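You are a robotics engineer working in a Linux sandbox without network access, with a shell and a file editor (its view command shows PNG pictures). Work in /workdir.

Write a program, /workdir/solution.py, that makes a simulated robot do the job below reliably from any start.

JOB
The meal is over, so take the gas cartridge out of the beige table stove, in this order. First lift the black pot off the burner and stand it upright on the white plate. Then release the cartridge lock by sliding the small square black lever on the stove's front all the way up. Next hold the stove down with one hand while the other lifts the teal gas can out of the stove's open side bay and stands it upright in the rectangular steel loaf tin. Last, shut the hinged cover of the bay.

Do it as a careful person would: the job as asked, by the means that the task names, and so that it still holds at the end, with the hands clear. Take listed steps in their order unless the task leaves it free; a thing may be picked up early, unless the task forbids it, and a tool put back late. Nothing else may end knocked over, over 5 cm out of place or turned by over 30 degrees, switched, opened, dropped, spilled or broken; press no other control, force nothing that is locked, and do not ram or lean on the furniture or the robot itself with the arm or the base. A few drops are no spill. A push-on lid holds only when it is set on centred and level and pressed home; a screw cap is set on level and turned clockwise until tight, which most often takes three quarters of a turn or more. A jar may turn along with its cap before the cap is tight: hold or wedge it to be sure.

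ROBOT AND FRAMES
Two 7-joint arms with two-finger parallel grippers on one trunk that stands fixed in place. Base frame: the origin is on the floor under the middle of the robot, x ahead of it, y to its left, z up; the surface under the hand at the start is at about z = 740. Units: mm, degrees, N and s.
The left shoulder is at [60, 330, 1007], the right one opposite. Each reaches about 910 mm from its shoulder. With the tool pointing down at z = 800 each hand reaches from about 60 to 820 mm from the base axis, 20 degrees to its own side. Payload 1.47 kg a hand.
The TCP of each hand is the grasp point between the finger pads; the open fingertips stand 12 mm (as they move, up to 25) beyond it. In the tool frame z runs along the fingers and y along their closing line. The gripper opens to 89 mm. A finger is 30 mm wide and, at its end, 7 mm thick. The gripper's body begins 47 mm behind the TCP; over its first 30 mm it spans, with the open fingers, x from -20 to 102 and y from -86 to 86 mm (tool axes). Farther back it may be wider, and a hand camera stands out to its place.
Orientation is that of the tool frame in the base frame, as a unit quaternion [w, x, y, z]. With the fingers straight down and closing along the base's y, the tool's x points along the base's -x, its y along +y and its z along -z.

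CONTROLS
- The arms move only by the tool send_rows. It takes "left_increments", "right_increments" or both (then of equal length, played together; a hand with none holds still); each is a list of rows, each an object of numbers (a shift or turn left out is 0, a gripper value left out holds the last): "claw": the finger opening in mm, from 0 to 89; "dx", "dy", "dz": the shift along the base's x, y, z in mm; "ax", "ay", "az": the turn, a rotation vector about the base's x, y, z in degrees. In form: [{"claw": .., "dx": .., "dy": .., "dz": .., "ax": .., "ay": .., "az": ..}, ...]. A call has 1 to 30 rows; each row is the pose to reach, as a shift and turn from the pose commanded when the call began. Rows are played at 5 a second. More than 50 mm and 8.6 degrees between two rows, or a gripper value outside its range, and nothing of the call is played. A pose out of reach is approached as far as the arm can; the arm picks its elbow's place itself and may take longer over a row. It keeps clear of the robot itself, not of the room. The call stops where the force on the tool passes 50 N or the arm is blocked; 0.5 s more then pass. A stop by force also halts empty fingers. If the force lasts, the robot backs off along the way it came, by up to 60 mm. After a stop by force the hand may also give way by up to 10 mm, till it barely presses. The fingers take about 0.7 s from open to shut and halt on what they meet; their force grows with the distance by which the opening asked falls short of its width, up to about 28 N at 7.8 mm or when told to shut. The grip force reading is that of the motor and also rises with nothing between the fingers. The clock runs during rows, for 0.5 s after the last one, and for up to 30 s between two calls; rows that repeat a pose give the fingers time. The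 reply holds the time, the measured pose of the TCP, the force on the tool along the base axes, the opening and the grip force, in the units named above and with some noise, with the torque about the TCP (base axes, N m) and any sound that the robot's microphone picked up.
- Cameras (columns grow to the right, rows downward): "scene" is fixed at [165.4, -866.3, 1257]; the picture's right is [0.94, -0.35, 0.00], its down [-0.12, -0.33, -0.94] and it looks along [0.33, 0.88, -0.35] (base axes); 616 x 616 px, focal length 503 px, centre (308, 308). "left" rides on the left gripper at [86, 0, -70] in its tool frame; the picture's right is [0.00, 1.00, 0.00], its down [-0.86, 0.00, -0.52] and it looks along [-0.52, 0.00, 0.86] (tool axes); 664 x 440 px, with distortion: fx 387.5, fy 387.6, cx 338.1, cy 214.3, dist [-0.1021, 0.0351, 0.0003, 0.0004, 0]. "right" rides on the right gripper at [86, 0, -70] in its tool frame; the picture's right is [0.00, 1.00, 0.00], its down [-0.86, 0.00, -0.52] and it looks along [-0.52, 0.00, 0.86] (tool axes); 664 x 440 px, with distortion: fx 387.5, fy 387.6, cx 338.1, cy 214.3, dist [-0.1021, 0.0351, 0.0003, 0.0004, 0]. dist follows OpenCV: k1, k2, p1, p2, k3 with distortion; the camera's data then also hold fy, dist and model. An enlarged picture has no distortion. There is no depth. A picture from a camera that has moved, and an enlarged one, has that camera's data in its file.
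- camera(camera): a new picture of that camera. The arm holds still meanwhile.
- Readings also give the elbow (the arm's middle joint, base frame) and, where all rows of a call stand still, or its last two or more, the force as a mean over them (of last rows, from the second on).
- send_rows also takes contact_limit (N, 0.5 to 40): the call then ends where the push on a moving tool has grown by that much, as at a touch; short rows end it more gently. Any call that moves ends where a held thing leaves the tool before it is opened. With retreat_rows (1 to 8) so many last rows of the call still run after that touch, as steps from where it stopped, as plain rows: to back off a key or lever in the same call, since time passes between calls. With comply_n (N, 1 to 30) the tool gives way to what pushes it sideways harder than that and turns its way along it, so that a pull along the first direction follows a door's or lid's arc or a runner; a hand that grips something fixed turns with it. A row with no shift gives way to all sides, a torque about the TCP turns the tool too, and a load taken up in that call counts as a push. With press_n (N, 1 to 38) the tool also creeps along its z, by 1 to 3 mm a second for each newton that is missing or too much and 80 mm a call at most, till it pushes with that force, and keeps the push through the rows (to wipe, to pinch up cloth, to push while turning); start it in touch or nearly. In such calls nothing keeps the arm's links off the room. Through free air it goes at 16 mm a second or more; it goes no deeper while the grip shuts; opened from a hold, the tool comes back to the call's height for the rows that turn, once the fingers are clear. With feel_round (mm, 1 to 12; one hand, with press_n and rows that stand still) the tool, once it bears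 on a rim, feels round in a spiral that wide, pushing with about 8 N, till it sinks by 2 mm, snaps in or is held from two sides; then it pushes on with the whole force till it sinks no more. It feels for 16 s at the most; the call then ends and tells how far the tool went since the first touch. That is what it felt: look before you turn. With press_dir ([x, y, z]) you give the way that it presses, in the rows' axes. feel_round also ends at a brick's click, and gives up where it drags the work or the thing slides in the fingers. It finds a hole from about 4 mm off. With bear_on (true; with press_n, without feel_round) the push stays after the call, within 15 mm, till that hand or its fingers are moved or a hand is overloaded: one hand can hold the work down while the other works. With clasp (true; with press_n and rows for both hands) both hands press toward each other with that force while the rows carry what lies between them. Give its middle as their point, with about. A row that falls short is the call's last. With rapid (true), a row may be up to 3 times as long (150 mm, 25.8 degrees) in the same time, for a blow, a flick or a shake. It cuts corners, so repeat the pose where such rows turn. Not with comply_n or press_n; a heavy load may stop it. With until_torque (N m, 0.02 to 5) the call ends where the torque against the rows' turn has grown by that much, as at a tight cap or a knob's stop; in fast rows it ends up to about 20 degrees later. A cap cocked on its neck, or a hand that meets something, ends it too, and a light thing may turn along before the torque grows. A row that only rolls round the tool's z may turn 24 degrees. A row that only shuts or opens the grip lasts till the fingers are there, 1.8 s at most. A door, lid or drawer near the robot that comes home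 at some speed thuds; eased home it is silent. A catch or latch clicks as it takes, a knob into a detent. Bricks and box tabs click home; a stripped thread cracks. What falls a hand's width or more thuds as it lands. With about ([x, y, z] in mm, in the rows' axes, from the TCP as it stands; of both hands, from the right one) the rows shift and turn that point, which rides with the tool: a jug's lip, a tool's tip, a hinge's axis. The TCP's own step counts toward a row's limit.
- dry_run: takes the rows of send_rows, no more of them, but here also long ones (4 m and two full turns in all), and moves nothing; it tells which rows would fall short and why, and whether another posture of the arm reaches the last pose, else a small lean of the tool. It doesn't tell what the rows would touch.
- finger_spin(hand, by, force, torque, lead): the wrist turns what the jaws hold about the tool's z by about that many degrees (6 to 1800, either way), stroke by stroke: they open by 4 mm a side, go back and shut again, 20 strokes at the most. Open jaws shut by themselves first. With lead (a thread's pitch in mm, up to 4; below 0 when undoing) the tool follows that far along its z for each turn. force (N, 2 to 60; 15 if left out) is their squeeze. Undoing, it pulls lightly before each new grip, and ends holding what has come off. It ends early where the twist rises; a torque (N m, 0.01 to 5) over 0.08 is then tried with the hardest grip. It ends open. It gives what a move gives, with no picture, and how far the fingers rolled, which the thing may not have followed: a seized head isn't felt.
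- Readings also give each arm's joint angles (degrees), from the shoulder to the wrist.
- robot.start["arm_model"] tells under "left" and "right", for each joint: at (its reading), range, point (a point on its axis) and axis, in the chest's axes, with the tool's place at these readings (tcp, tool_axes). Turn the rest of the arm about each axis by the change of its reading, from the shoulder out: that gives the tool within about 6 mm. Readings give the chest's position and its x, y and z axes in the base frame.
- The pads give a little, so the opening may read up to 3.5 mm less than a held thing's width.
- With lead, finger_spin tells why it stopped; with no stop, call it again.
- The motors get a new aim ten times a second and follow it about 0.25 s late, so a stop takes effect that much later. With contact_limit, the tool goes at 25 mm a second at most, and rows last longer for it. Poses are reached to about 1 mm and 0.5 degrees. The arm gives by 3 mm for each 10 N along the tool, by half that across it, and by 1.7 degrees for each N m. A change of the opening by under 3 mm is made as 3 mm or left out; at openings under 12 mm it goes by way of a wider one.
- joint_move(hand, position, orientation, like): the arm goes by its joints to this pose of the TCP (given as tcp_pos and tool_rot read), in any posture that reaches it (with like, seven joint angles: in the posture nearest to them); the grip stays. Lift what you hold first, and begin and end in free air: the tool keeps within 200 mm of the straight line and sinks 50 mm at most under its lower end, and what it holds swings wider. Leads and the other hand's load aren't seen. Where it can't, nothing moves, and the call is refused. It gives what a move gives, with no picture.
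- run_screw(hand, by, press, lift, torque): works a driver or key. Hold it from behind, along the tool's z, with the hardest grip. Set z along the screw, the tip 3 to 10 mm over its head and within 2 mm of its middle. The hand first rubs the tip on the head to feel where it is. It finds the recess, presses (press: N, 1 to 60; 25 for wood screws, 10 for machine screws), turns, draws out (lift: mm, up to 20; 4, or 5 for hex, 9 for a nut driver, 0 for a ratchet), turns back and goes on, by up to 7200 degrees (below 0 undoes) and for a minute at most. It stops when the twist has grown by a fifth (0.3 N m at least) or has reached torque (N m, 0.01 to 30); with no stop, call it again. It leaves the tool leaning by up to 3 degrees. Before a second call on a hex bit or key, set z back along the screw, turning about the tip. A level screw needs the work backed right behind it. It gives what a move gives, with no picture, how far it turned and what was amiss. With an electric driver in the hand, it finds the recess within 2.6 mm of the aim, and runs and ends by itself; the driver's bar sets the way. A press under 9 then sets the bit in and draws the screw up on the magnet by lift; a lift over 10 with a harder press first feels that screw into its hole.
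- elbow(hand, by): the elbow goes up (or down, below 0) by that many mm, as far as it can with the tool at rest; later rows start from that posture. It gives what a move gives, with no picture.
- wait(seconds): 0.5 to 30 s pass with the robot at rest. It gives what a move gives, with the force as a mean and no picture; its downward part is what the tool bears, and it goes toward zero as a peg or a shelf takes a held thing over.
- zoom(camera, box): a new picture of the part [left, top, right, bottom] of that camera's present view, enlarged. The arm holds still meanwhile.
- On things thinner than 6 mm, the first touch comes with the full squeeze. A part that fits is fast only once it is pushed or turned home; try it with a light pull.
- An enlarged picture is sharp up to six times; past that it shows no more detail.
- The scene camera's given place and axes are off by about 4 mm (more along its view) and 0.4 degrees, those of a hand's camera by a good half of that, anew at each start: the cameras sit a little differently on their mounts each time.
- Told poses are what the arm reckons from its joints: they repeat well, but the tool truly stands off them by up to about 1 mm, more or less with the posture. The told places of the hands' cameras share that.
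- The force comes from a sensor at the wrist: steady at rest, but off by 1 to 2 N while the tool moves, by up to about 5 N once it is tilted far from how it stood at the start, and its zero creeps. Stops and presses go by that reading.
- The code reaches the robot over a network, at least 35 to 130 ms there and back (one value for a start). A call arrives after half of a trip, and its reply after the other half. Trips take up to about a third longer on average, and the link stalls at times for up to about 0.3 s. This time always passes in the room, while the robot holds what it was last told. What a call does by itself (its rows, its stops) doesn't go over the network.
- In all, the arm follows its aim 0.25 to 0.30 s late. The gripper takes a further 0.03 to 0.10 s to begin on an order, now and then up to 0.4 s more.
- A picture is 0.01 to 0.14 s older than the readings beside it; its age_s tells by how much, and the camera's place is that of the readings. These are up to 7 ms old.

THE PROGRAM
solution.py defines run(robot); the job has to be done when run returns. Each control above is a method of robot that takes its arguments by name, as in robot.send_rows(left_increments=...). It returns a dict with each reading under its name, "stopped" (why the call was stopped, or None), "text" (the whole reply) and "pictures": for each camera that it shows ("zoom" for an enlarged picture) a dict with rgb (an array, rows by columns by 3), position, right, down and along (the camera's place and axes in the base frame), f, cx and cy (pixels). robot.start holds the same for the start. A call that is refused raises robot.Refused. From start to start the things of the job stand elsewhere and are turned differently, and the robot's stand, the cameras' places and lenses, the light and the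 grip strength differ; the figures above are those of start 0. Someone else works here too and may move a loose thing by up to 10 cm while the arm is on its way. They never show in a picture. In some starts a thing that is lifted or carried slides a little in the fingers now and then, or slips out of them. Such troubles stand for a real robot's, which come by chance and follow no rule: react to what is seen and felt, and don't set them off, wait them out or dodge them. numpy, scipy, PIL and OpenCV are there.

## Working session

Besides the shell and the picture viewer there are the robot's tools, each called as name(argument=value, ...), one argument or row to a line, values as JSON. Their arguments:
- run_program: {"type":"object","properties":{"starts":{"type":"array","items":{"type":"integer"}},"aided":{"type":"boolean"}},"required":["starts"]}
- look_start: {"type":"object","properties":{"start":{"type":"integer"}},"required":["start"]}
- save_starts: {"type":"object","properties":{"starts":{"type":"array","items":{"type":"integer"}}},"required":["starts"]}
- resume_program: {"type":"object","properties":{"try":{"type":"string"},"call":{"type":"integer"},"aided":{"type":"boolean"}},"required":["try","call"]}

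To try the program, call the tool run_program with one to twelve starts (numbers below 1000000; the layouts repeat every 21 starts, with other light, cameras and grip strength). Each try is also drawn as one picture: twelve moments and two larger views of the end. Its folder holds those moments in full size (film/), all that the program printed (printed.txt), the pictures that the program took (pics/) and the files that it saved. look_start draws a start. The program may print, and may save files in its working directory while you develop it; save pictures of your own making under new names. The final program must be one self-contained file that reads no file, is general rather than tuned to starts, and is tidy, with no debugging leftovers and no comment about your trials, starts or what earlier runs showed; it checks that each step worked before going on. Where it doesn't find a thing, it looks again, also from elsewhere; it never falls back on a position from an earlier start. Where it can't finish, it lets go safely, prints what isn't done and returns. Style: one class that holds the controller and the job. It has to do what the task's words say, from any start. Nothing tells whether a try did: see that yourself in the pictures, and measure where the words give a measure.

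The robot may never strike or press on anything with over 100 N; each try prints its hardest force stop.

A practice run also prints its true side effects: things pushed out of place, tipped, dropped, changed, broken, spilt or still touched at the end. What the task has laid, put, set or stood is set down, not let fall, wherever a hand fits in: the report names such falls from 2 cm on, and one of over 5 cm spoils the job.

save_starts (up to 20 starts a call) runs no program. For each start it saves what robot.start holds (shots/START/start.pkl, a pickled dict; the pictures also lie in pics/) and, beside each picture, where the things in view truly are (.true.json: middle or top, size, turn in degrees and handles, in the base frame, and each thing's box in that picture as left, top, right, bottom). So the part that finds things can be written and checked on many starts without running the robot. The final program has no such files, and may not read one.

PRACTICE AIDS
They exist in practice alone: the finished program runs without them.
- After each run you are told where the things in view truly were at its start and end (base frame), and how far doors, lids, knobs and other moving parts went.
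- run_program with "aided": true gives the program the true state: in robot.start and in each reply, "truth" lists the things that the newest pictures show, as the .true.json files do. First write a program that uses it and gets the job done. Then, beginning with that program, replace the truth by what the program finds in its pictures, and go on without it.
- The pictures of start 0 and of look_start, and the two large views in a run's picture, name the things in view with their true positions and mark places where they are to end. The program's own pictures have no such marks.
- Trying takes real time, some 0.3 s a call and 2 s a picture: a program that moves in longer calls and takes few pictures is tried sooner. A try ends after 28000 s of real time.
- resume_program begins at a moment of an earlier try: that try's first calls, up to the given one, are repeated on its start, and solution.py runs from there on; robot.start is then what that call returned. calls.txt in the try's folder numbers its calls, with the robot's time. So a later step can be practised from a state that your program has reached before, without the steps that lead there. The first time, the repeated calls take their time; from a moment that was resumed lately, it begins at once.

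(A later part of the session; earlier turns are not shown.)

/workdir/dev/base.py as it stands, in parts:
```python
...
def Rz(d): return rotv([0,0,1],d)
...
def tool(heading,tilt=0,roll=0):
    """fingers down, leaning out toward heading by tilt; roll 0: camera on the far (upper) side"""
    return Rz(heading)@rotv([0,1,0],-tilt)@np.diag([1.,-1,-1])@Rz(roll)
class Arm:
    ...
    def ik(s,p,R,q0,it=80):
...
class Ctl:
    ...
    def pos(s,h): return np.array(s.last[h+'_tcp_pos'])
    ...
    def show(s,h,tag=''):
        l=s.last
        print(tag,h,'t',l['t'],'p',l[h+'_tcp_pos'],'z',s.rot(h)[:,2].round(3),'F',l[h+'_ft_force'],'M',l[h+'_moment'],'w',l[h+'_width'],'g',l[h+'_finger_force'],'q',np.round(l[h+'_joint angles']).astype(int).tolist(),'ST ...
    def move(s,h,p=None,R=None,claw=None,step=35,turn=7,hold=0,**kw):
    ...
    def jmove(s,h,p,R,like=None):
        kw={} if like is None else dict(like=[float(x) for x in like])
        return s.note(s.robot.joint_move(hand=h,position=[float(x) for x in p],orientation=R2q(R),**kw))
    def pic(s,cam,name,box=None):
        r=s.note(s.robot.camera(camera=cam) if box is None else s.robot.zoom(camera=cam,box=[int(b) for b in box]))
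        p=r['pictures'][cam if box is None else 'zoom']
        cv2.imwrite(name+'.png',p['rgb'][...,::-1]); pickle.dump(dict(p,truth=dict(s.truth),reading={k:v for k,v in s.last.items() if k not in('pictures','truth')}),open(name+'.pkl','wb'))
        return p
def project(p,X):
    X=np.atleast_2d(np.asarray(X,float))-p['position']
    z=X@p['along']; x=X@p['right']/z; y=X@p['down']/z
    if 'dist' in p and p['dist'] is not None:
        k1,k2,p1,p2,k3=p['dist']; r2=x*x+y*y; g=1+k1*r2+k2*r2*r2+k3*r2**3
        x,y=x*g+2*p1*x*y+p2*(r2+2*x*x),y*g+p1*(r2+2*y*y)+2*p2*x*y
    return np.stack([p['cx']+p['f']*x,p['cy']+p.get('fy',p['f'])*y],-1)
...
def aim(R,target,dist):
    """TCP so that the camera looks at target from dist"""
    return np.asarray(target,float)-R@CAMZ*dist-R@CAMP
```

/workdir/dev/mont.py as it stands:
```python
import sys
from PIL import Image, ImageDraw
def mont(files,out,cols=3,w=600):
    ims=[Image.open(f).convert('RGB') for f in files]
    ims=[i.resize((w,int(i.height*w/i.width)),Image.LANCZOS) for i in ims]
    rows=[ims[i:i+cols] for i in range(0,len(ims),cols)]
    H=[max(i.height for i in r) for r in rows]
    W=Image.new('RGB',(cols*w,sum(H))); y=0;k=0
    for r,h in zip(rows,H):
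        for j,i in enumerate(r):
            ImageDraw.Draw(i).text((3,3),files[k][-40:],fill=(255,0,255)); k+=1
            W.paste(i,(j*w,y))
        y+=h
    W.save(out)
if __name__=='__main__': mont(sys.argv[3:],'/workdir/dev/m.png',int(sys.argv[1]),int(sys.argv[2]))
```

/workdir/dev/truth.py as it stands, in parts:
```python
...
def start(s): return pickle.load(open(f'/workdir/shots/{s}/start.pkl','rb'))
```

View /workdir/dev/m.png

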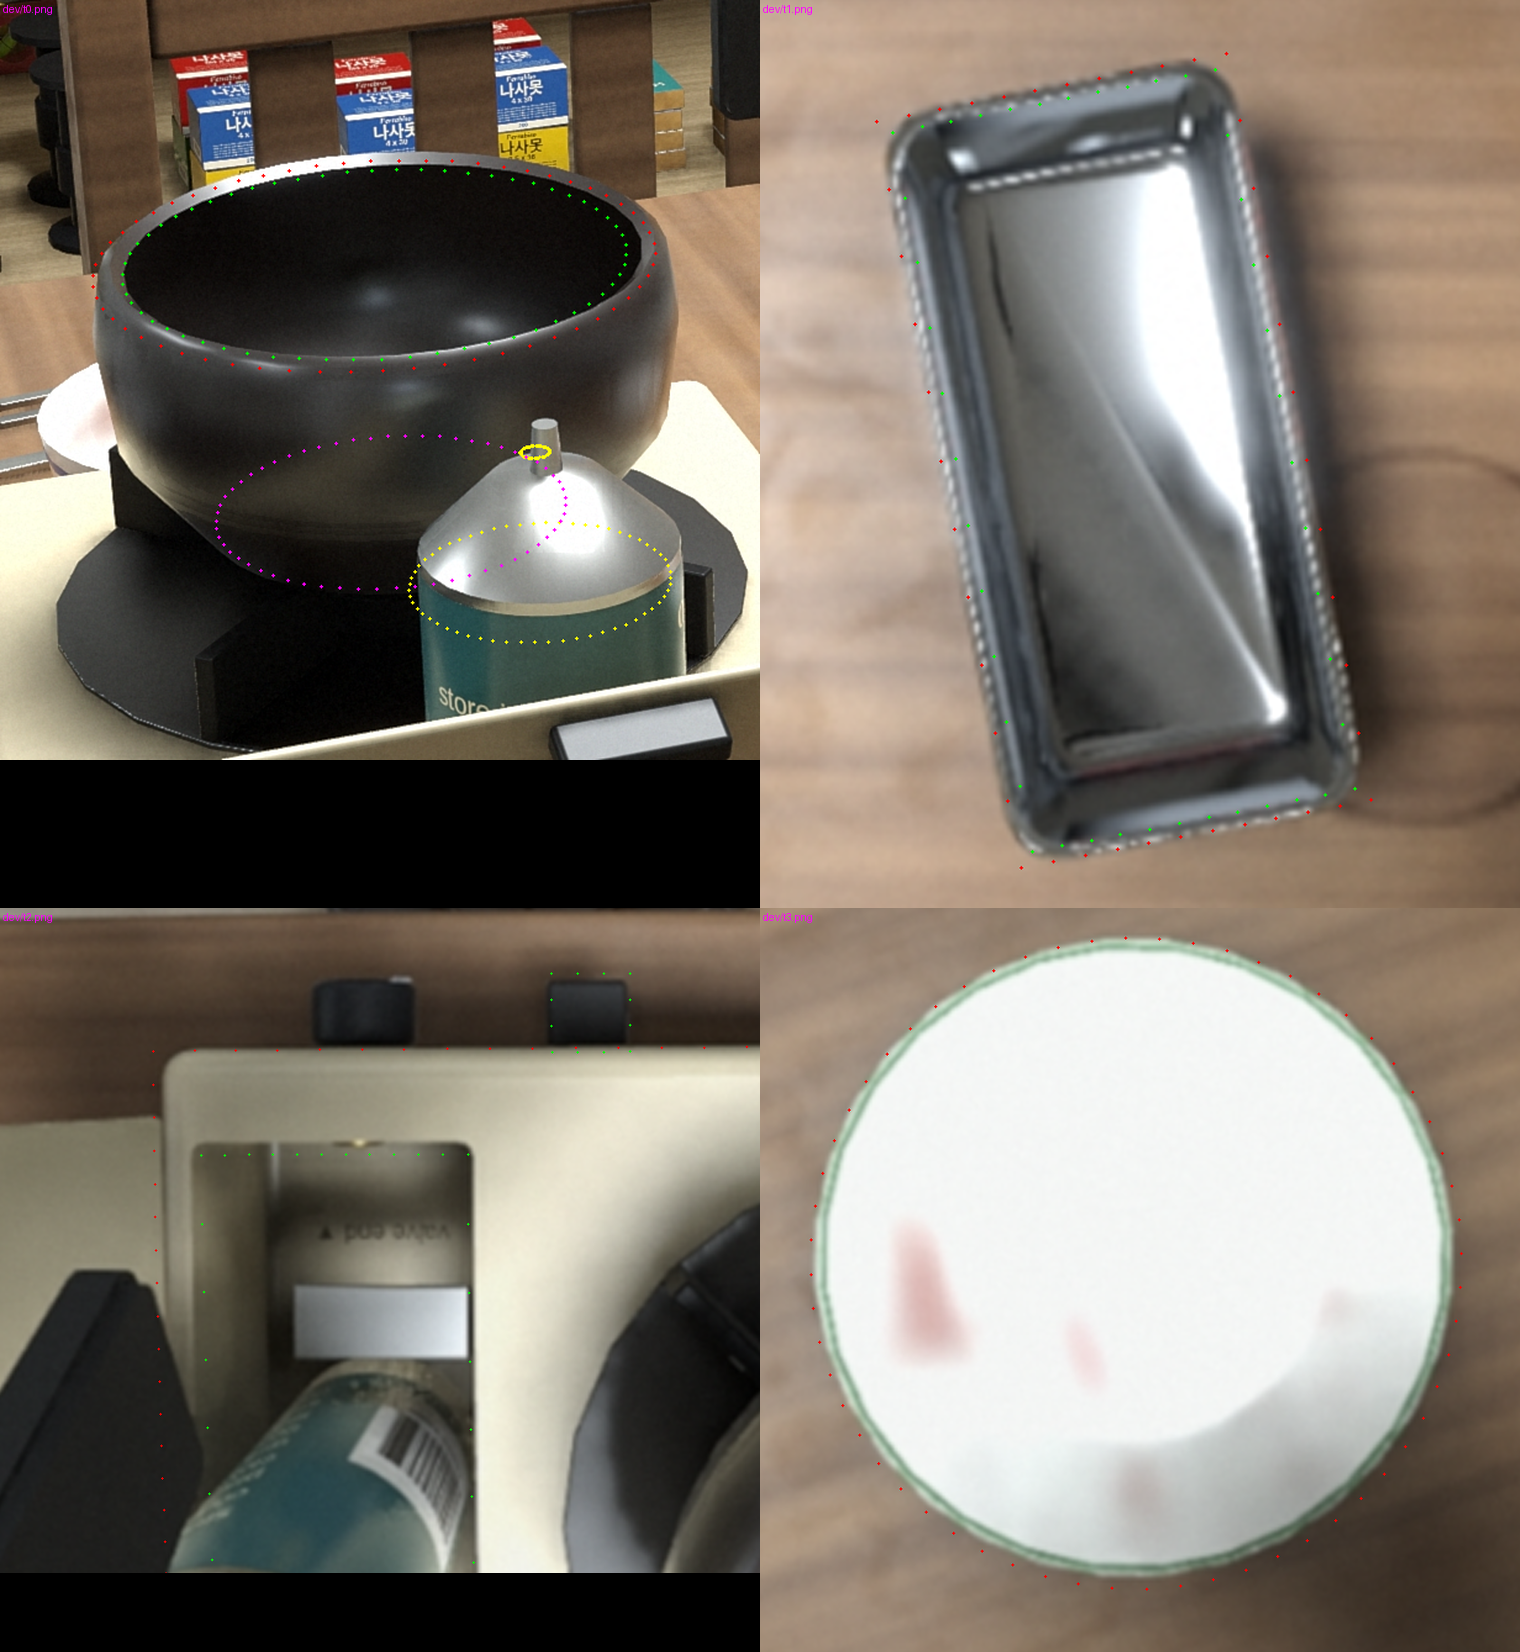

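```bash
cd /workdir; cat > dev/e2.py <<'E'
def run(robot):
    c=Ctl(robot); T=c.truth
    def tr(*names):
        for n in names: print('   TRUE',n,{k:v for k,v in T[n].items() if k in('centre','yaw','tilt','now','foot_top_z')})
    sc=robot.start['pictures']['scene']
    def zoomat(name,X,r):
        u,v=project(sc,X)[0]; c.pic('scene',name,[u-r,v-r,u+r,v+r])
    def jm(h,p,R,seed):
        q,e=c.arm[h].ik(np.array(p,float),R,seed); print('ik',q.round(),round(e,1))
        c.jmove(h,p,R,q); c.show(h,'jm')
    st=np.array(T['table gas stove']['centre']); yaw=T['table gas stove']['yaw']+90
    S=lambda u,v,z: Rz(yaw)@[u,v,0]+[st[0],st[1],z]
    pot=np.array(T['earthenware pot']['centre']); pl=np.array(T['lunch plate']['centre']); tin=np.array(T['steel loaf tin']['centre'])
    jm('right',[400,-330,1080],tool(0,30),[0,-20,0,130,0,50,0])
    h0=-25; t=30
    R=tool(h0,t); off=Rz(h0)@[0,75,0]
    g=np.r_[pot[:2],912]+off
    jm('left',g+[0,0,130],R,[25,-20,0,130,0,50,0])
    c.pic('left','a_pot')
    c.move('left',g+[0,0,45],claw=45); c.move('left',g,contact_limit=8); c.show('left','down')
    c.move('left',claw=0,hold=3); c.show('left','grip')
    c.pic('left','b_potgrip')
    c.move('left',g+[0,0,30],step=10,hold=3); c.show('left','lift'); print(c.last.get('left_mean force'))
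    zoomat('c_potlift',pot+[0,0,50],80); tr('earthenware pot')
    c.pic('left','d_potheld')
    h1=0; R1=tool(h1,t); g1=np.r_[pl[:2],748+64]+Rz(h1)@[0,75,0]
    r=robot.dry_run(left_increments=[dict(dx=700.,dy=0.,dz=0.)]); print(r['text'], r.keys())
    r=robot.dry_run(left_increments=[dict(dx=70.,dy=0.,dz=0.)]); print(r['text'], r.keys())
    c.move('left',np.r_[g1[:2]-[120,0],942],R1,step=25); c.show('left','carry')
    c.pic('left','e_plate')
    c.move('left',g1+[0,0,40],step=25); c.show('left','over')
    zoomat('f_over',pl+[0,0,60],80); tr('earthenware pot')
    c.move('left',g1+[0,0,-10],contact_limit=5); c.show('left','set')
    zoomat('g_set',pl+[0,0,60],80); tr('earthenware pot')
    c.move('left',claw=35,hold=2); c.show('left','open')
    c.move('left',c.pos('left')+[-20,0,120]); c.pic('left','h_placed'); tr('earthenware pot','lunch plate')
    c.move('left',S(-60,60,1100),tool(yaw-20,30)); c.show('left'); c.pic('left','i_stove')
    Rh=tool(yaw-60,20)
    c.move('left',S(-112,100,900),Rh,claw=0); c.show('left')
    c.move('left',S(-112,100,830),contact_limit=5); c.show('left','touch')
    r=c.move('left',press_n=20,press_dir=[0,0,-1],bear_on=True,hold=5); c.show('left','press'); print(r['text'][-400:])
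    Rl=tool(yaw,30)
    c.move('right',S(-200,-150,1050),Rl); c.show('right')
    c.move('right',S(-200,-47,920),Rl); c.show('right'); c.pic('right','j_lever')
    c.move('right',S(-170,-47,850),Rl,claw=44); c.show('right')
    c.move('right',S(-158,-47,788),Rl,contact_limit=6); c.show('right','at lever')
    zoomat('k_lever',S(-142,-47,800),70)
    c.move('right',claw=0,hold=3); c.show('right','grip')
    p0=c.pos('right')
    for dz in (5,10,15,20,24,27,30):
        c.move('right',p0+[0,0,dz],contact_limit=25,hold=1); c.show('right','up%d'%dz); c.show('left'); print([l for l in c.last['text'].split('\n') if 'sound' in l or 'hear' in l])
        if dz in (15,24,30): zoomat('l_lever%d'%dz,S(-142,-47,800),70); tr('gas can lock lever','table gas stove')
    c.move('right',claw=44,hold=2); c.move('right',S(-200,-47,920),Rl); c.pic('right','m_lever'); tr('gas can lock lever')
    Rc=tool(yaw,50)
    c.move('right',S(-120,-116,1000),Rc,claw=89); c.show('right'); c.pic('right','n_can')
    c.move('right',S(2,-116,882)-Rc[:,2]*70,Rc,claw=82); c.pic('right','o_can')
    c.move('right',S(2,-116,882),Rc,contact_limit=5); c.show('right','at can')
    zoomat('p_can',S(2,-116,900),80)
    c.move('right',claw=0,hold=3); c.show('right','grip'); c.pic('right','q_can')
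    p0=c.pos('right')
    for dz in (4,10,30):
        c.move('right',p0+[0,0,dz],hold=1); c.show('right','up%d'%dz)
    c.move('right',p0+[0,0,175],step=25,hold=3); c.show('right','out'); c.show('left'); c.pic('right','r_can'); tr('butane can')
    hd=np.degrees(np.arctan2(tin[1]+330,tin[0]-60)); Rt=tool(hd,50)
    c.move('right',np.r_[tin[:2],1000]-Rz(hd)@[150,0,0],Rt,step=25); c.show('right'); c.pic('right','s_tin')
    c.move('right',np.r_[tin[:2],945],Rt,step=25); c.show('right'); zoomat('t_tin',tin+[0,0,60],80); tr('butane can','steel loaf tin')
    c.move('right',np.r_[tin[:2],860],Rt,contact_limit=5); c.show('right','set')
    c.move('right',claw=85,hold=2); c.move('right',c.pos('right')-Rt[:,2]*100); c.pic('right','u_placed'); tr('butane can','steel loaf tin')
    Rv=tool(yaw,15)
    c.move('right',S(0,-230,1020),Rv,claw=0); c.show('right'); c.pic('right','v_cover')
    c.move('right',S(-50,-230,905),Rv); c.show('right')
    for v in (-190,-175,-160,-145,-130):
        c.move('right',S(-50,v,905),Rv,contact_limit=15); c.show('right','push');  print([l for l in c.last['text'].split('\n') if 'sound' in l or 'hear' in l]); zoomat('w_cover%d'%-v,S(0,-140,850),80); tr('gas can cover')
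    c.move('right',S(-50,-100,880),Rv,contact_limit=15); c.show('right','push')
    c.move('right',S(-50,-100,830),Rv,contact_limit=15); c.show('right','push'); print(c.last['text'][-300:]); zoomat('x_cover',S(0,-140,850),80); tr('gas can cover')
    c.move('right',S(-50,-116,1050),Rv,claw=89); c.pic('right','y_cover')
    c.move('left',c.pos('left')+[0,0,150]); c.show('left')
E
cat dev/base.py dev/e2.py > solution.py
```

```text
(no output)
```

run_program(
  starts=[1],
  aided=true,
)

```text
start 1: the program ran to its end; ended at 115 s after 86 calls; force stops 0; side effects: none; picture: runs/004_start1/film.png
truly, at the start (base frame, mm): earthenware pot middle [400.0, 145.0, 887.0], turned 90.0 degrees; lunch plate middle [764.0, 134.0, 751.0], turned 166.0 degrees; gas can lock lever middle [258.0, 53.0, 774.0], slid to 25.0 (shut 0.0, open 25.0); table gas stove middle [400.0, 100.0, 794.0], turned -90.0 degrees; butane can middle [402.0, -16.0, 844.0], turned 90.0 degrees; steel loaf tin middle [764.0, -155.0, 770.0], turned -79.0 degrees; gas can cover middle [403.0, -78.0, 870.0], turned to 110.0 degrees (shut 0.0, open 110.0); gas can claw middle [344.0, -4.0, 818.0], slid to 50.0 (shut 0.0, open 50.0); bamboo basket middle [455.0, -320.0, 758.0], turned 90.0 degrees; chilli middle [409.0, -310.0, 752.0], turned 102.0 degrees; chilli middle [440.0, -312.0, 752.0], turned 98.0 degrees; chilli middle [470.0, -314.0, 752.0], turned 94.0 degrees; chilli middle [500.0, -316.0, 752.0], turned 90.0 degrees; table gas stove knob knob middle [259.0, -15.0, 783.0], turned to 0.0 degrees (shut 0.0, open 150.0); rice bowl middle [380.0, 350.0, 768.0], turned 90.0 degrees
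truly, at the end (base frame, mm): earthenware pot middle [763.0, 136.0, 787.0], turned 107.0 degrees; lunch plate middle [764.0, 134.0, 751.0], turned 166.0 degrees; gas can lock lever middle [259.0, 53.0, 799.0], slid to 0.1 (shut 0.0, open 25.0); table gas stove middle [400.0, 100.0, 794.0], turned -90.0 degrees; butane can middle [756.0, -157.0, 836.0], turned 89.0 degrees; steel loaf tin middle [764.0, -155.0, 770.0], turned -79.0 degrees; gas can cover middle [403.0, -15.0, 824.0], turned to -0.0 degrees (shut 0.0, open 110.0); gas can claw middle [344.0, 46.0, 818.0], slid to 0.2 (shut 0.0, open 50.0); gas regulator pin middle [296.0, -16.0, 784.0], slid to 0.0 (shut 0.0, open 2.0); table gas stove knob knob middle [259.0, -15.0, 783.0], turned to 0.0 degrees (shut 0.0, open 150.0); rice bowl middle [380.0, 350.0, 768.0], turned 90.0 degrees; spoon middle [399.0, 450.0, 743.0], turned 8.0 degrees; chopstick middle [400.0, 490.0, 741.0], turned 8.0 degrees; chopstick middle [400.0, 506.0, 741.0], turned 8.0 degrees; chilli middle [409.0, -310.0, 752.0], turned 102.0 degrees; chilli middle [440.0, -312.0, 752.0], turned 98.0 degrees
truly, parts that move: gas can lock lever slides from 0 (shut) to 25 (open) mm: 25 at the start, -0 to 25 on the way, 0.1 at the end; gas can cover turns from 0 (shut) to 110 (open) degrees: 110 at the start, -0 to 110 on the way, -0 at the end; gas can claw slides from 0 (shut) to 50 (open) mm: 50 at the start, -0 to 50 on the way, 0.2 at the end; table gas stove knob knob turns from 0 (shut) to 150 (open) degrees: 0 at the start, 0 to 0 on the way, 0 at the end; gas regulator pin slides from 0 (shut) to 2 (open) mm: 0 at the start, 0 to 0.1 on the way, 0 at the end
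'foot_top_z': [740.0, 800.0]}
 right t 94.6 p [400.2, -129.3, 1020.5] z [ 0.26   0.002 -0.966] F [-0.5, -0.2, -0.1] M [0.04, -0.08, 0.0] w 0.0 g 15.0 q [51, -26, -14, 136, -18, 59, 46]  
 right t 96.2 p [350.0, -130.1, 904.9] z [ 0.26   0.    -0.966] F [-0.4, -0.4, 0.1] M [0.07, -0.06, 0.02] w 0.0 g 14.9 q [50, -27, -11, 156, -23, 40, 55]  
push right t 98.5 p [350.0, -90.2, 904.7] z [ 0.26   0.002 -0.966] F [-0.9, -0.8, 0.1] M [0.06, -0.13, 0.02] w 0.0 g 14.3 q [52, -20, -8, 151, -21, 40, 59]  
[]
   TRUE gas can cover {'centre': [403.0, -68.0, 872.0], 'now': 98.5}
push right t 99.9 p [350.3, -74.7, 905.0] z [ 0.26   0.    -0.966] F [-0.4, -0.9, -0.4] M [0.05, -0.06, 0.02] w 0.0 g 14.3 q [52, -18, -7, 149, -20, 40, 60]  
[]
   TRUE gas can cover {'centre': [403.0, -60.0, 872.0], 'now': 88.7}
push right t 101.6 p [349.4, -60.1, 905.4] z [ 0.256 -0.008 -0.967] F [-0.6, -0.4, 0.0] M [0.06, -0.11, 0.01] w 0.0 g 14.2 q [53, -16, -6, 147, -20, 40, 62]  
[]
   TRUE gas can cover {'centre': [403.0, -50.0, 871.0], 'now': 75.9}
push right t 103.8 p [350.1, -45.8, 904.7] z [ 0.26   0.001 -0.966] F [-0.2, -0.3, -0.2] M [0.04, -0.04, 0.01] w 0.0 g 14.9 q [53, -14, -5, 145, -19, 40, 63]  
[]
   TRUE gas can cover {'centre': [403.0, -40.0, 867.0], 'now': 63.3}
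push right t 105.2 p [350.3, -30.0, 904.8] z [ 0.26   0.003 -0.966] F [-0.5, -0.6, -0.1] M [0.08, -0.1, 0.02] w 0.0 g 14.7 q [54, -11, -4, 143, -19, 40, 64]  
[]
   TRUE gas can cover {'centre': [403.0, -34.0, 863.0], 'now': 53.8}
push right t 107.8 p [350.0, 0.1, 880.0] z [ 0.26  -0.001 -0.966] F [-0.5, -0.3, 0.0] M [0.06, -0.08, 0.01] w 0.0 g 14.5 q [54, -4, -2, 140, -20, 37, 68]  
push right t 110.2 p [349.8, -0.1, 852.2] z [ 0.258  0.001 -0.966] F [-0.8, -0.5, 0.6] M [0.04, -0.07, 0.0] w 0.0 g 14.0 q [54, 0, -2, 141, -22, 32, 70] STOP stopped in row 2 (right hand): the force on the tool changed by as much as was asked; the commanded pose now lies on the row's line, as far along as the tool got
s z of: [100.0, -240.0]
chest position: [-0.2, -0.2, 1007.2]
chest axes: [[1.0, 0.0, 0.0004], [0.0, 1.0, 0.0002], [-0.0004, -0.0002, 1.0]]
stopped in row 2 (right hand): the force on the tool changed by as much as was asked; the commanded pose now lies on the row's line, as far along as the tool got
   TRUE gas can cover {'centre': [403.0, -15.0, 824.0], 'now': -0.0}
 left t 114.8 p [287.9, 200.7, 989.6] z [ 0.172 -0.297 -0.939] F [0.2, 0.0, -0.3] M [-0.02, 0.01, -0.01] w 0.0 g 15.0 q [50, -67, -24, 162, -15, 64, -20]
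```

```bash
cd /workdir/runs/004_start1; grep -v -E '^(left_|right_|chest|t: |\[\]|right joints|left joints)' printed.txt | sed -E 's/ q \[[^]]*\]//; s/ z \[[^]]*\]//' | cut -c1-330 | head -75; python3 ../../dev/mont.py 4 450 a_pot.png b_potgrip.png c_potlift.png e_plate.png g_set.png h_placed.png i_stove.png j_lever.png k_lever.png m_lever.png n_can.png o_can.png p_can.png r_can.png s_tin.png t_tin.png
```

```text
ik [ -0. -52.   0. 151.   0.  52.   0.] 0.1
jm right t 3.5 p [400.1, -330.0, 1079.8] F [-0.4, -0.4, -0.1] M [0.06, -0.06, 0.02] w 88.8 g 0.0  
ik [ 23. -40.  -6. 150.   0.  40.  -8.] 0.0
jm left t 7.0 p [431.9, 212.7, 1041.4] F [-0.1, 0.2, -0.3] M [-0.03, -0.04, -0.01] w 88.8 g 0.0  
down left t 10.9 p [431.5, 213.1, 911.5] F [-0.2, 0.0, 0.0] M [0.0, -0.02, 0.0] w 45.2 g 0.1  
grip left t 12.7 p [431.0, 213.1, 911.7] F [-1.8, 0.7, -0.1] M [-0.18, 0.06, -0.16] w 13.2 g 19.4  
lift left t 14.9 p [432.8, 213.3, 941.5] F [0.0, 0.0, -8.6] M [0.48, -0.3, 0.01] w 13.6 g 19.9  
[-0.13, -0.05, -8.69]
   TRUE earthenware pot {'centre': [399.0, 155.0, 903.0], 'yaw': 85.0, 'tilt': 11, 'foot_top_z': [845.0, 961.0]}
left hand would fall short: row 1 (row 1: the arm is stretched; short by 258.0 mm and 0.0 degrees; no clear posture reaches the last pose from here) dict_keys(['stopped', 'text', 'left hand would fall short', 'truth', 'pictures'])
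every row is in reach dict_keys(['stopped', 'text', 'every row is in reach', 'truth', 'pictures'])
carry left t 18.7 p [644.4, 208.9, 942.7] F [0.0, -0.1, -8.6] M [0.55, -0.08, 0.01] w 13.6 g 20.0  
over left t 21.7 p [764.1, 208.8, 852.8] F [0.1, -0.1, -8.6] M [0.56, -0.04, 0.01] w 13.6 g 19.9  
   TRUE earthenware pot {'centre': [758.0, 141.0, 815.0], 'yaw': 110.0, 'tilt': 11, 'foot_top_z': [758.0, 872.0]}
set left t 24.0 p [763.0, 209.4, 828.6] F [-0.3, -0.5, -7.2] M [0.38, -0.07, 0.0] w 13.2 g 20.3 STOP stopped in row 2 (left hand): the force on the tool changed by as much as was asked; the commanded pose now lies on the row's line, as far along as the tool got
   TRUE earthenware pot {'centre': [758.0, 141.0, 792.0], 'yaw': 110.0, 'tilt': 9, 'foot_top_z': [737.0, 848.0]}
open left t 26.4 p [763.2, 209.0, 828.1] F [0.2, 0.0, -0.1] M [0.01, 0.02, 0.01] w 35.2 g 0.1  
   TRUE earthenware pot {'centre': [763.0, 136.0, 787.0], 'yaw': 107.0, 'tilt': 3, 'foot_top_z': [744.0, 831.0]}
   TRUE lunch plate {'centre': [764.0, 134.0, 751.0], 'yaw': 166.0, 'tilt': 0, 'foot_top_z': [740.0, 763.0]}
 left t 31.6 p [339.8, 159.8, 1098.5] F [0.3, -0.1, -0.2] M [0.01, 0.04, 0.01] w 35.2 g 0.0  
 left t 33.8 p [287.8, 199.4, 900.3] F [0.0, 0.2, 0.1] M [-0.03, 0.0, 0.01] w 0.0 g 15.3  
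touch left t 36.9 p [289.5, 200.0, 848.4] F [0.0, 0.0, 0.1] M [-0.01, 0.0, 0.01] w 0.0 g 15.4 STOP stopped in row 3 (left hand): the force on the tool changed by as much as was asked; the commanded pose now lies on the row's line, as far along as the tool got
press left t 38.8 p [289.5, 200.0, 848.3] F [-9.2, -0.4, 19.8] M [0.04, 0.32, 0.0] w 0.0 g 13.9  
0.2]
 right t 42.2 p [200.4, -49.7, 1049.8] F [-0.4, -0.5, 0.1] M [0.06, -0.06, 0.03] w 88.8 g 0.1  
 right t 43.9 p [200.6, 52.6, 920.1] F [0.0, -0.5, -0.4] M [0.07, -0.05, 0.03] w 88.8 g 0.0  
 right t 46.1 p [230.0, 53.0, 850.0] F [-0.3, -0.3, 0.0] M [0.05, -0.06, 0.02] w 44.0 g 0.0  
at lever right t 49.3 p [241.0, 53.6, 788.0] F [-0.4, -0.5, 0.1] M [0.08, -0.06, 0.02] w 44.0 g 0.0  
grip right t 51.3 p [240.9, 52.5, 788.2] F [0.3, -2.2, 0.5] M [0.08, -0.06, 0.18] w 24.8 g 19.6  
up5 right t 52.4 p [241.1, 52.6, 792.3] F [0.1, -2.5, -2.3] M [-0.02, -0.03, 0.0] w 24.8 g 19.9  
 left t 52.4 p [289.7, 200.1, 848.3] F [-8.7, -0.5, 20.4] M [0.07, 0.28, 0.05] w 0.0 g 13.6  
up10 right t 53.5 p [240.9, 52.5, 798.1] F [-0.3, -2.9, -2.4] M [0.14, -0.04, 0.17] w 24.8 g 20.1  
 left t 53.5 p [289.7, 200.1, 848.3] F [-8.9, -0.2, 21.0] M [0.08, 0.32, 0.05] w 0.0 g 14.1  
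up15 right t 54.6 p [241.0, 52.6, 803.3] F [-0.5, -3.8, -2.2] M [0.25, -0.03, 0.2] w 24.8 g 20.1  
 left t 54.6 p [289.8, 200.1, 848.3] F [-8.9, -0.3, 21.2] M [0.1, 0.32, 0.03] w 0.0 g 13.8  
   TRUE gas can lock lever {'centre': [259.0, 53.0, 789.0], 'now': 9.9}
   TRUE table gas stove {'centre': [400.0, 100.0, 794.0], 'yaw': -90.0, 'tilt': 0, 'foot_top_z': [740.0, 848.0]}
up20 right t 55.8 p [240.8, 52.5, 808.1] F [-2.9, -4.8, -0.8] M [0.0, -0.1, -0.16] w 24.8 g 19.7  
 left t 55.8 p [289.8, 200.1, 848.3] F [-7.3, -0.8, 19.2] M [0.07, 0.26, 0.04] w 0.0 g 14.1  
up24 right t 56.8 p [240.9, 52.6, 812.1] F [-2.1, -3.6, -1.6] M [-0.14, -0.04, -0.25] w 24.8 g 20.0  
 left t 56.8 p [289.8, 200.1, 848.3] F [-7.4, -1.0, 19.4] M [0.07, 0.27, 0.04] w 0.0 g 13.8  
   TRUE gas can lock lever {'centre': [259.0, 53.0, 798.0], 'now': 0.9}
   TRUE table gas stove {'centre': [400.0, 100.0, 794.0], 'yaw': -90.0, 'tilt': 0, 'foot_top_z': [740.0, 848.0]}
up27 right t 58.0 p [241.0, 52.5, 813.2] F [-1.5, -2.6, -6.1] M [-0.16, 0.0, -0.13] w 24.8 g 19.8  
 left t 58.0 p [289.8, 200.1, 848.3] F [-7.7, -0.9, 19.5] M [0.07, 0.26, 0.04] w 0.0 g 14.2  
up30 right t 59.1 p [241.3, 52.6, 814.3] F [-0.4, 0.2, -20.8] M [-0.06, 0.24, -0.04] w 24.8 g 20.4  
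 left t 59.1 p [289.9, 200.3, 848.4] F [-8.7, 0.1, 21.0] M [0.09, 0.32, 0.05] w 0.0 g 13.6  
   TRUE gas can lock lever {'centre': [259.0, 53.0, 800.0], 'now': -0.0}
   TRUE table gas stove {'centre': [400.0, 100.0, 795.0], 'yaw': -90.0, 'tilt': 0, 'foot_top_z': [740.0, 849.0]}
   TRUE gas can lock lever {'centre': [259.0, 53.0, 799.0], 'now': 0.0}
 right t 64.6 p [280.2, -16.6, 999.3] F [-0.4, -0.7, -0.6] M [0.07, -0.12, 0.06] w 88.8 g 0.0  
at can right t 69.6 p [394.1, -15.4, 890.5] F [-1.7, -0.7, 1.7] M [0.04, -0.13, 0.05] w 82.0 g 0.0 STOP stopped in row 3 (right hand): the force on the tool changed by as much as was asked; the commanded pose now lies on the row's line, as far along as the tool got
grip right t 71.4 p [393.3, -16.5, 890.0] F [-0.7, -2.0, 2.2] M [0.11, -0.11, 0.08] w 64.0 g 20.0  
up4 right t 72.6 p [394.1, -16.4, 892.4] F [-0.2, -0.8, -3.6] M [0.08, -0.07, 0.07] w 64.0 g 19.8  
up10 right t 73.7 p [392.6, -16.1, 900.9] F [-0.2, -0.8, -3.4] M [0.09, -0.05, 0.08] w 64.0 g 20.2  
up30 right t 74.8 p [393.5, -16.4, 919.6] F [-0.5, -0.9, -3.8] M [0.1, -0.12, 0.08] w 64.0 g 20.0  
out right t 77.3 p [393.5, -17.6, 1065.0] F [-0.5, -0.9, -3.5] M [0.1, -0.08, 0.09] w 64.0 g 20.1  
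 left t 77.3 p [290.1, 200.0, 848.1] F [-7.6, 1.0, 19.7] M [0.14, 0.22, 0.02] w 0.0 g 14.4  
   TRUE butane can {'centre': [403.0, -17.0, 1019.0], 'yaw': 90.0, 'tilt': 0, 'foot_top_z': [927.0, 1112.0]}
 right t 80.5 p [618.3, -189.6, 1000.2] F [-0.4, -0.4, -2.9] M [0.05, -0.03, 0.03] w 62.0 g 19.9  
 right t 83.7 p [764.0, -155.9, 944.8] F [0.2, -0.5, -3.4] M [0.06, -0.01, 0.04] w 62.0 g 19.3  
   TRUE butane can {'centre': [770.0, -155.0, 903.0], 'yaw': 89.0, 'tilt': 7, 'foot_top_z': [806.0, 999.0]}
   TRUE steel loaf tin {'centre': [764.0, -155.0, 770.0], 'yaw': -79.0, 'tilt': 0, 'foot_top_z': [740.0, 800.0]}
set right t 87.5 p [764.8, -154.9, 881.7] F [-0.5, -0.8, -0.9] M [0.06, -0.06, 0.04] w 61.6 g 18.8 STOP stopped in row 3 (right hand): the force on the tool changed by as much as was asked; the commanded pose now lies on the row's line, as far along as the tool got
   TRUE butane can {'centre': [756.0, -157.0, 836.0], 'yaw': 89.0, 'tilt': 0, 'foot_top_z': [744.0, 929.0]}
   TRUE steel loaf tin {'centre': [764.0, -155.0, 770.0], 'yaw': -79.0, 'tilt': 0, 'foot_top_z': [740.0, 800.0]}
 right t 94.6 p [400.2, -129.3, 1020.5] F [-0.5, -0.2, -0.1] M [0.04, -0.08, 0.0] w 0.0 g 15.0  
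 right t 96.2 p [350.0, -130.1, 904.9] F [-0.4, -0.4, 0.1] M [0.07, -0.06, 0.02] w 0.0 g 14.9  
push right t 98.5 p [350.0, -90.2, 904.7] F [-0.9, -0.8, 0.1] M [0.06, -0.13, 0.02] w 0.0 g 14.3  
   TRUE gas can cover {'centre': [403.0, -68.0, 872.0], 'now': 98.5}
push right t 99.9 p [350.3, -74.7, 905.0] F [-0.4, -0.9, -0.4] M [0.05, -0.06, 0.02] w 0.0 g 14.3  
   TRUE gas can cover {'centre': [403.0, -60.0, 872.0], 'now': 88.7}
push right t 101.6 p [349.4, -60.1, 905.4] F [-0.6, -0.4, 0.0] M [0.06, -0.11, 0.01] w 0.0 g 14.2  
   TRUE gas can cover {'centre': [403.0, -50.0, 871.0], 'now': 75.9}
push right t 103.8 p [350.1, -45.8, 904.7] F [-0.2, -0.3, -0.2] M [0.04, -0.04, 0.01] w 0.0 g 14.9  
```

View /workdir/dev/m.png

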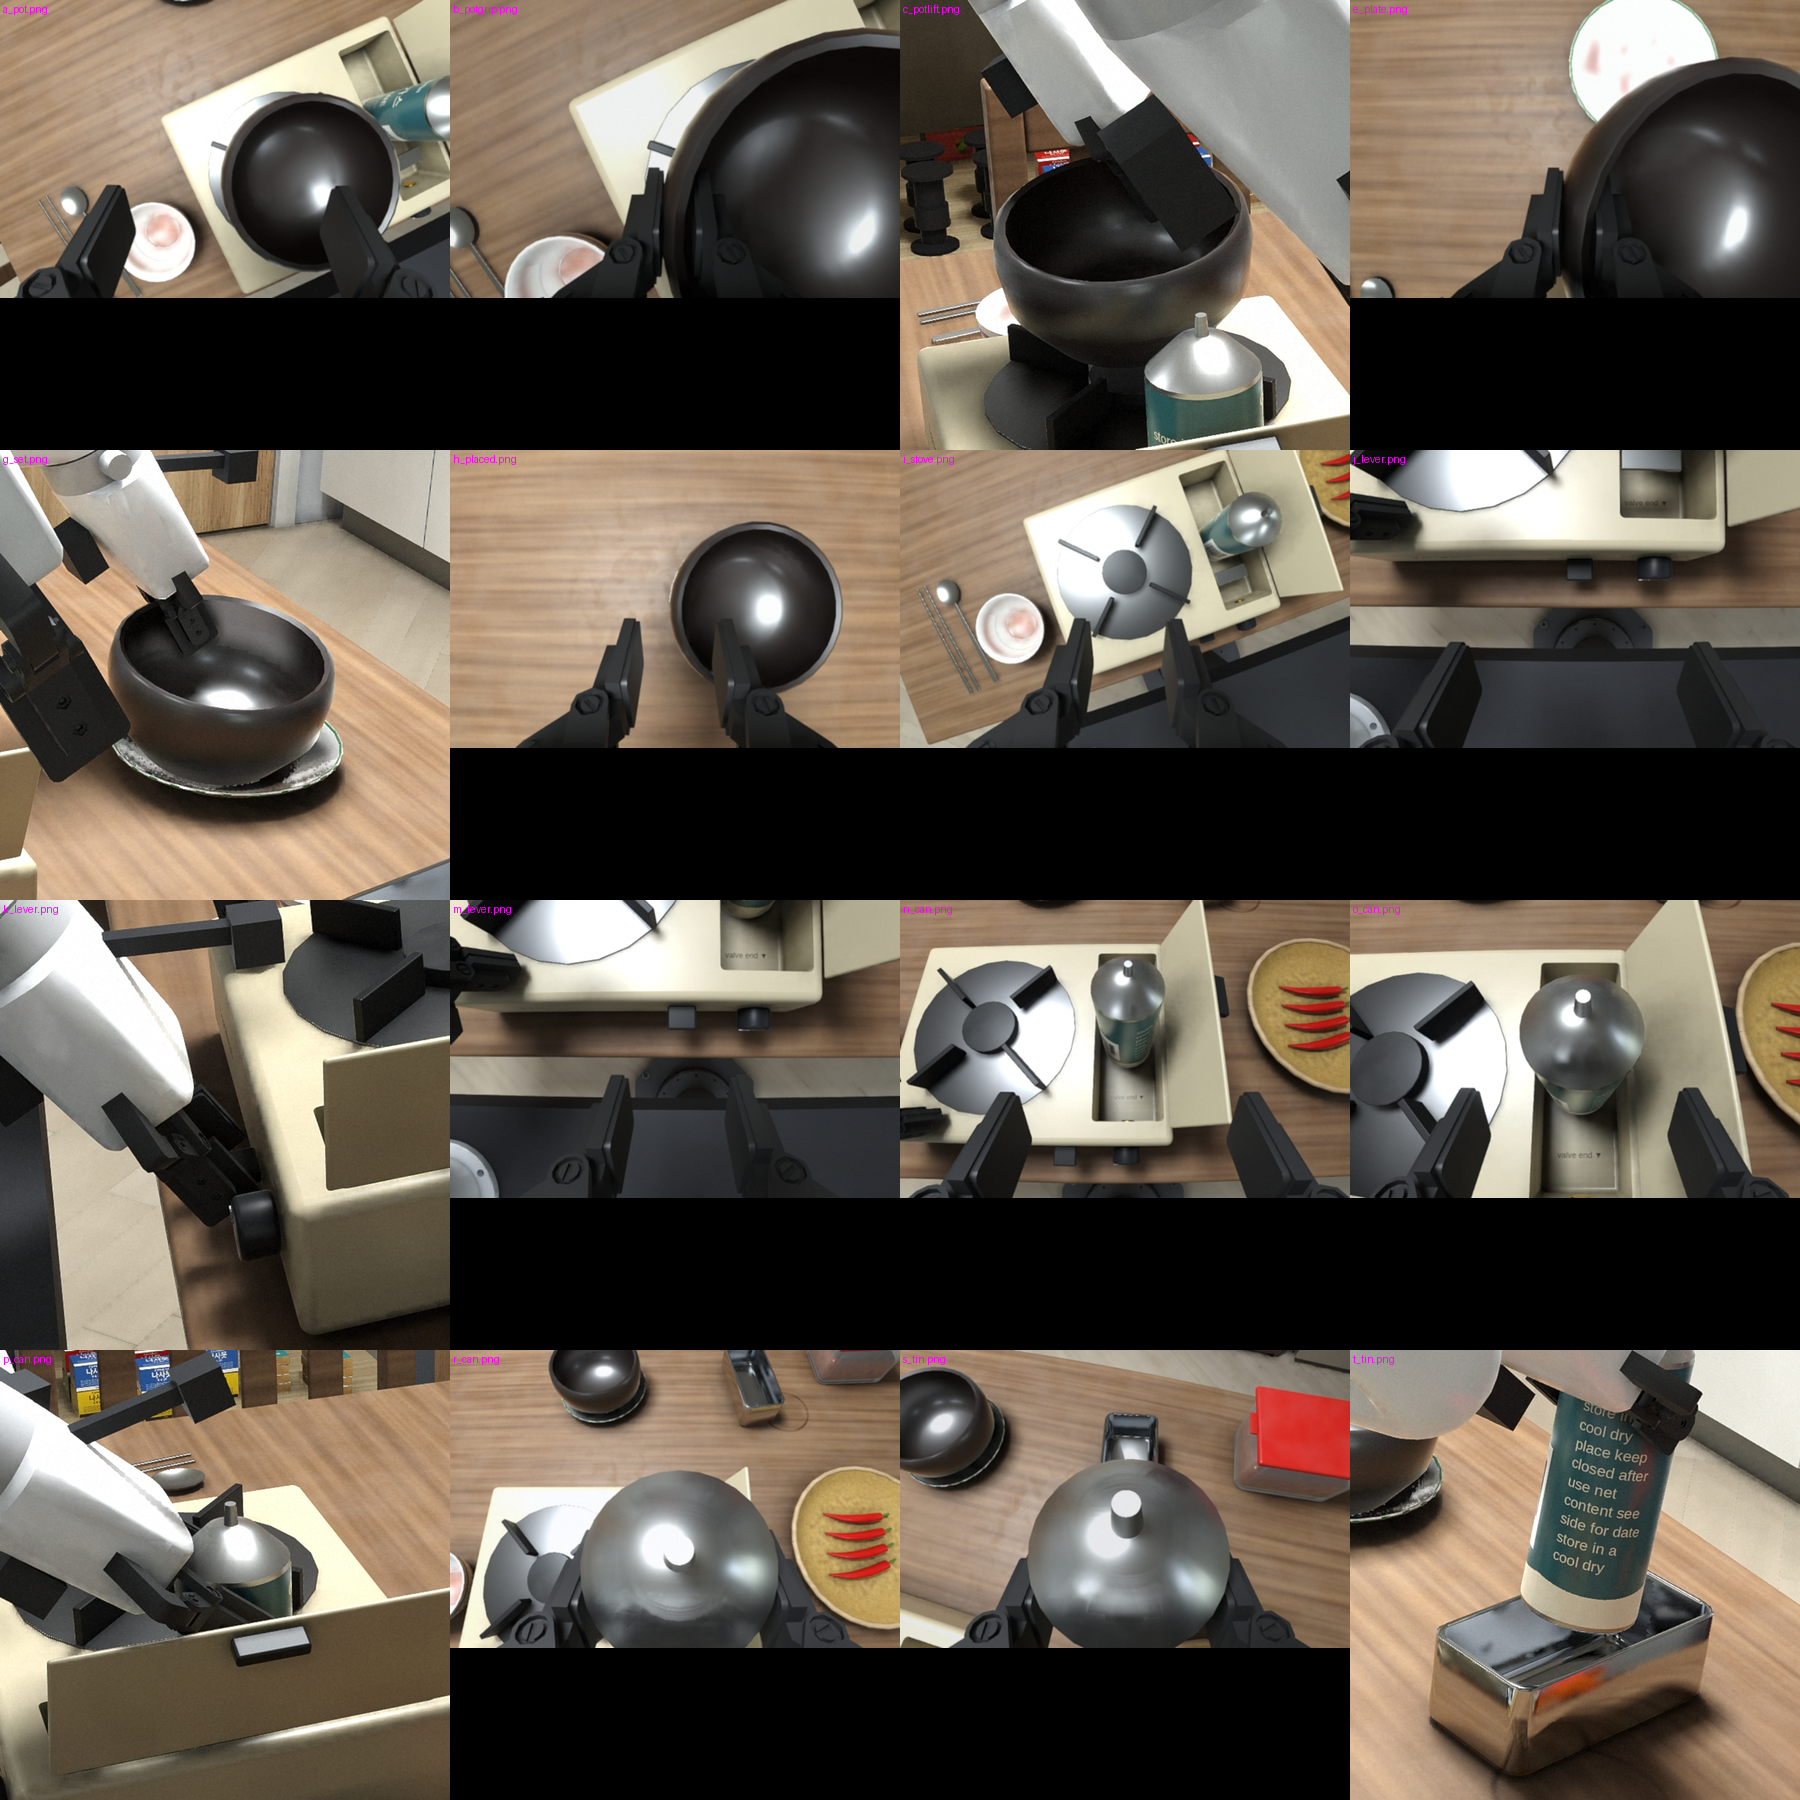

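```bash
cd /workdir; cat > dev/e3.py <<'E'
def run(robot):
    c=Ctl(robot)
    def jm(h,p,R,seed):
        q,e=c.arm[h].ik(np.array(p,float),R,seed); print('ik',q.round(),round(e,1))
        c.jmove(h,p,R,q); c.show(h,'jm')
    jm('left',[420,400,1100],tool(0,30),[0,-20,0,130,0,50,0])
    P=np.array([600,-100,1050.])
    jm('right',P,tool(0,59),[20,-20,0,130,0,50,0])
    Rl=tool(-90,121)
    jm('left',aim(Rl,P-tool(0,59)[:,2]*40,400),Rl,[0,-20,0,130,60,50,0])
    c.move('right',claw=64,hold=2)
    c.pic('left','side',[238,130,438,300])
    R=tool(0,59,90)
    c.move('right',P,R); c.show('right')
    c.pic('left','front64',[238,130,438,300])
    c.move('right',claw=84,hold=2)
    c.pic('left','front84',[238,130,438,300])
    c.move('right',claw=0,hold=2)
    c.pic('left','front0',[238,130,438,300])
E
cat dev/base.py dev/e3.py > solution.py
```

```text
(no output)
```

run_program(
  starts=[0],
)

```text
start 0: the program crashed; ended at 9 s after 3 calls; force stops 0; side effects: none; picture: runs/005_start0/film.png
truly, at the start (base frame, mm): earthenware pot middle [450.0, 95.0, 887.0], turned 90.0 degrees; lunch plate middle [817.0, -47.0, 751.0], turned 83.0 degrees; gas can lock lever middle [308.0, 3.0, 774.0], slid to 25.0 (shut 0.0, open 25.0); table gas stove middle [450.0, 50.0, 794.0], turned -90.0 degrees; butane can middle [452.0, -66.0, 844.0], turned 90.0 degrees; steel loaf tin middle [768.0, -244.0, 770.0], turned 2.0 degrees; gas can cover middle [453.0, -128.0, 870.0], turned to 110.0 degrees (shut 0.0, open 110.0); gas can claw middle [394.0, -54.0, 818.0], slid to 50.0 (shut 0.0, open 50.0); table gas stove knob knob middle [309.0, -65.0, 783.0], turned to 0.0 degrees (shut 0.0, open 150.0); rice bowl middle [430.0, 300.0, 768.0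], turned 90.0 degrees; chilli middle [459.0, -360.0, 752.0], turned 102.0 degrees; chilli middle [490.0, -362.0, 752.0], turned 98.0 degrees; bamboo basket middle [505.0, -370.0, 758.0], turned 90.0 degrees
truly, at the end (base frame, mm): earthenware pot middle [450.0, 95.0, 887.0], turned 90.0 degrees; lunch plate middle [817.0, -47.0, 751.0], turned 83.0 degrees; gas can lock lever middle [308.0, 3.0, 774.0], slid to 25.0 (shut 0.0, open 25.0); table gas stove middle [450.0, 50.0, 794.0], turned -90.0 degrees; butane can middle [452.0, -66.0, 844.0], turned 90.0 degrees; steel loaf tin middle [768.0, -244.0, 770.0], turned 2.0 degrees; gas can cover middle [453.0, -128.0, 870.0], turned to 110.0 degrees (shut 0.0, open 110.0); gas can claw middle [394.0, -54.0, 818.0], slid to 50.0 (shut 0.0, open 50.0); rice bowl middle [430.0, 300.0, 768.0], turned 90.0 degrees; chopstick middle [450.0, 440.0, 741.0], turned 8.0 degrees; chopstick middle [450.0, 456.0, 741.0], turned 8.0 degrees; spoon middle [449.0, 400.0, 743.0], turned 8.0 degrees; table gas stove knob knob middle [309.0, -65.0, 783.0], turned to 0.0 degrees (shut 0.0, open 150.0); chilli middle [550.0, -366.0, 752.0], turned 90.0 degrees; bamboo basket middle [505.0, -370.0, 758.0], turned 90.0 degrees; chilli middle [520.0, -364.0, 752.0], turned 94.0 degrees
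truly, parts that move: gas can lock lever slides from 0 (shut) to 25 (open) mm: 25 at the start, 25 to 25 on the way, 25 at the end; gas can cover turns from 0 (shut) to 110 (open) degrees: 110 at the start, 110 to 110 on the way, 110 at the end; gas can claw slides from 0 (shut) to 50 (open) mm: 50 at the start, 50 to 50 on the way, 50 at the end; table gas stove knob knob turns from 0 (shut) to 150 (open) degrees: 0 at the start, 0 to 0 on the way, 0 at the end
ik [ -3. -46.  -8. 144.  -1.  52. -10.] 0.0
jm left t 3.4 p [420.4, 400.0, 1100.0] z [ 0.499  0.    -0.867] F [0.2, 0.7, 1.6] M [-0.08, 0.16, -0.04] w 89.0 g 0.1 q [-3, -46, -8, 144, -1, 52, -10]  
ik [-31.  -5.  54. 125. -82.  17.  98.] 0.0
jm right t 8.8 p [599.7, -100.5, 1049.7] z [ 0.858  0.004 -0.514] F [0.6, 0.3, 0.4] M [-0.03, 0.1, -0.06] w 89.0 g 0.1 q [-28, -5, 51, 125, -83, 17, 98]  
ik [   3.   40.  -19.  110.  106.  132. -140.] 0.0
Traceback (most recent call last):
  File "solution.py", line 103, in run
    jm('left',aim(Rl,P-tool(0,59)[:,2]*40,400),Rl,[0,-20,0,130,60,50,0])
    ~~^^^^^^^^^^^^^^^^^^^^^^^^^^^^^^^^^^^^^^^^^^^^^^^^^^^^^^^^^^^^^^^^^^
  File "solution.py", line 98, in jm
    c.jmove(h,p,R,q); c.show(h,'jm')
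    ~~~~~~~^^^^^^^^^
  File "solution.py", line 70, in jmove
    return s.note(s.robot.joint_move(hand=h,position=[float(x) for x in p],orientation=R2q(R),**kw))
                  ~~~~~~~~~~~~~~~~~~^^^^^^^^^^^^^^^^^^^^^^^^^^^^^^^^^^^^^^^^^^^^^^^^^^^^^^^^^^^^^^^
Refused: it found no way there; nothing moved
```

```bash
cd /workdir; cat > dev/e3.py <<'E'
def run(robot):
    c=Ctl(robot)
    def jm(h,p,R,seed):
        q,e=c.arm[h].ik(np.array(p,float),R,seed); print('ik',q.round(),round(e,1))
        c.jmove(h,p,R,q); c.show(h,'jm')
    jm('left',[420,400,1100],tool(0,30),[0,-20,0,130,0,50,0])
    P=np.array([680,-150,960.])
    jm('right',P+[0,0,60],tool(30,60),[20,-20,0,130,0,50,0])
    c.move('right',P,tool(45,90))
    Rl=tool(-45,31)
    c.move('left',[450,300,1300],Rl)
    c.move('left',aim(Rl,P-tool(45,90)[:,2]*25,400),Rl); c.show('left')
    c.move('right',claw=64,hold=2)
    B=[228,120,448,310]
    c.pic('left','front64',B)
    c.move('right',claw=84,hold=2)
    c.pic('left','front84',B)
    c.move('right',claw=0,hold=2)
    c.pic('left','front0',B)
    c.move('right',P,tool(45,90,90),claw=64); c.show('right')
    c.pic('left','side',B)
E
cat dev/base.py dev/e3.py > solution.py
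```

```text
(no output)
```

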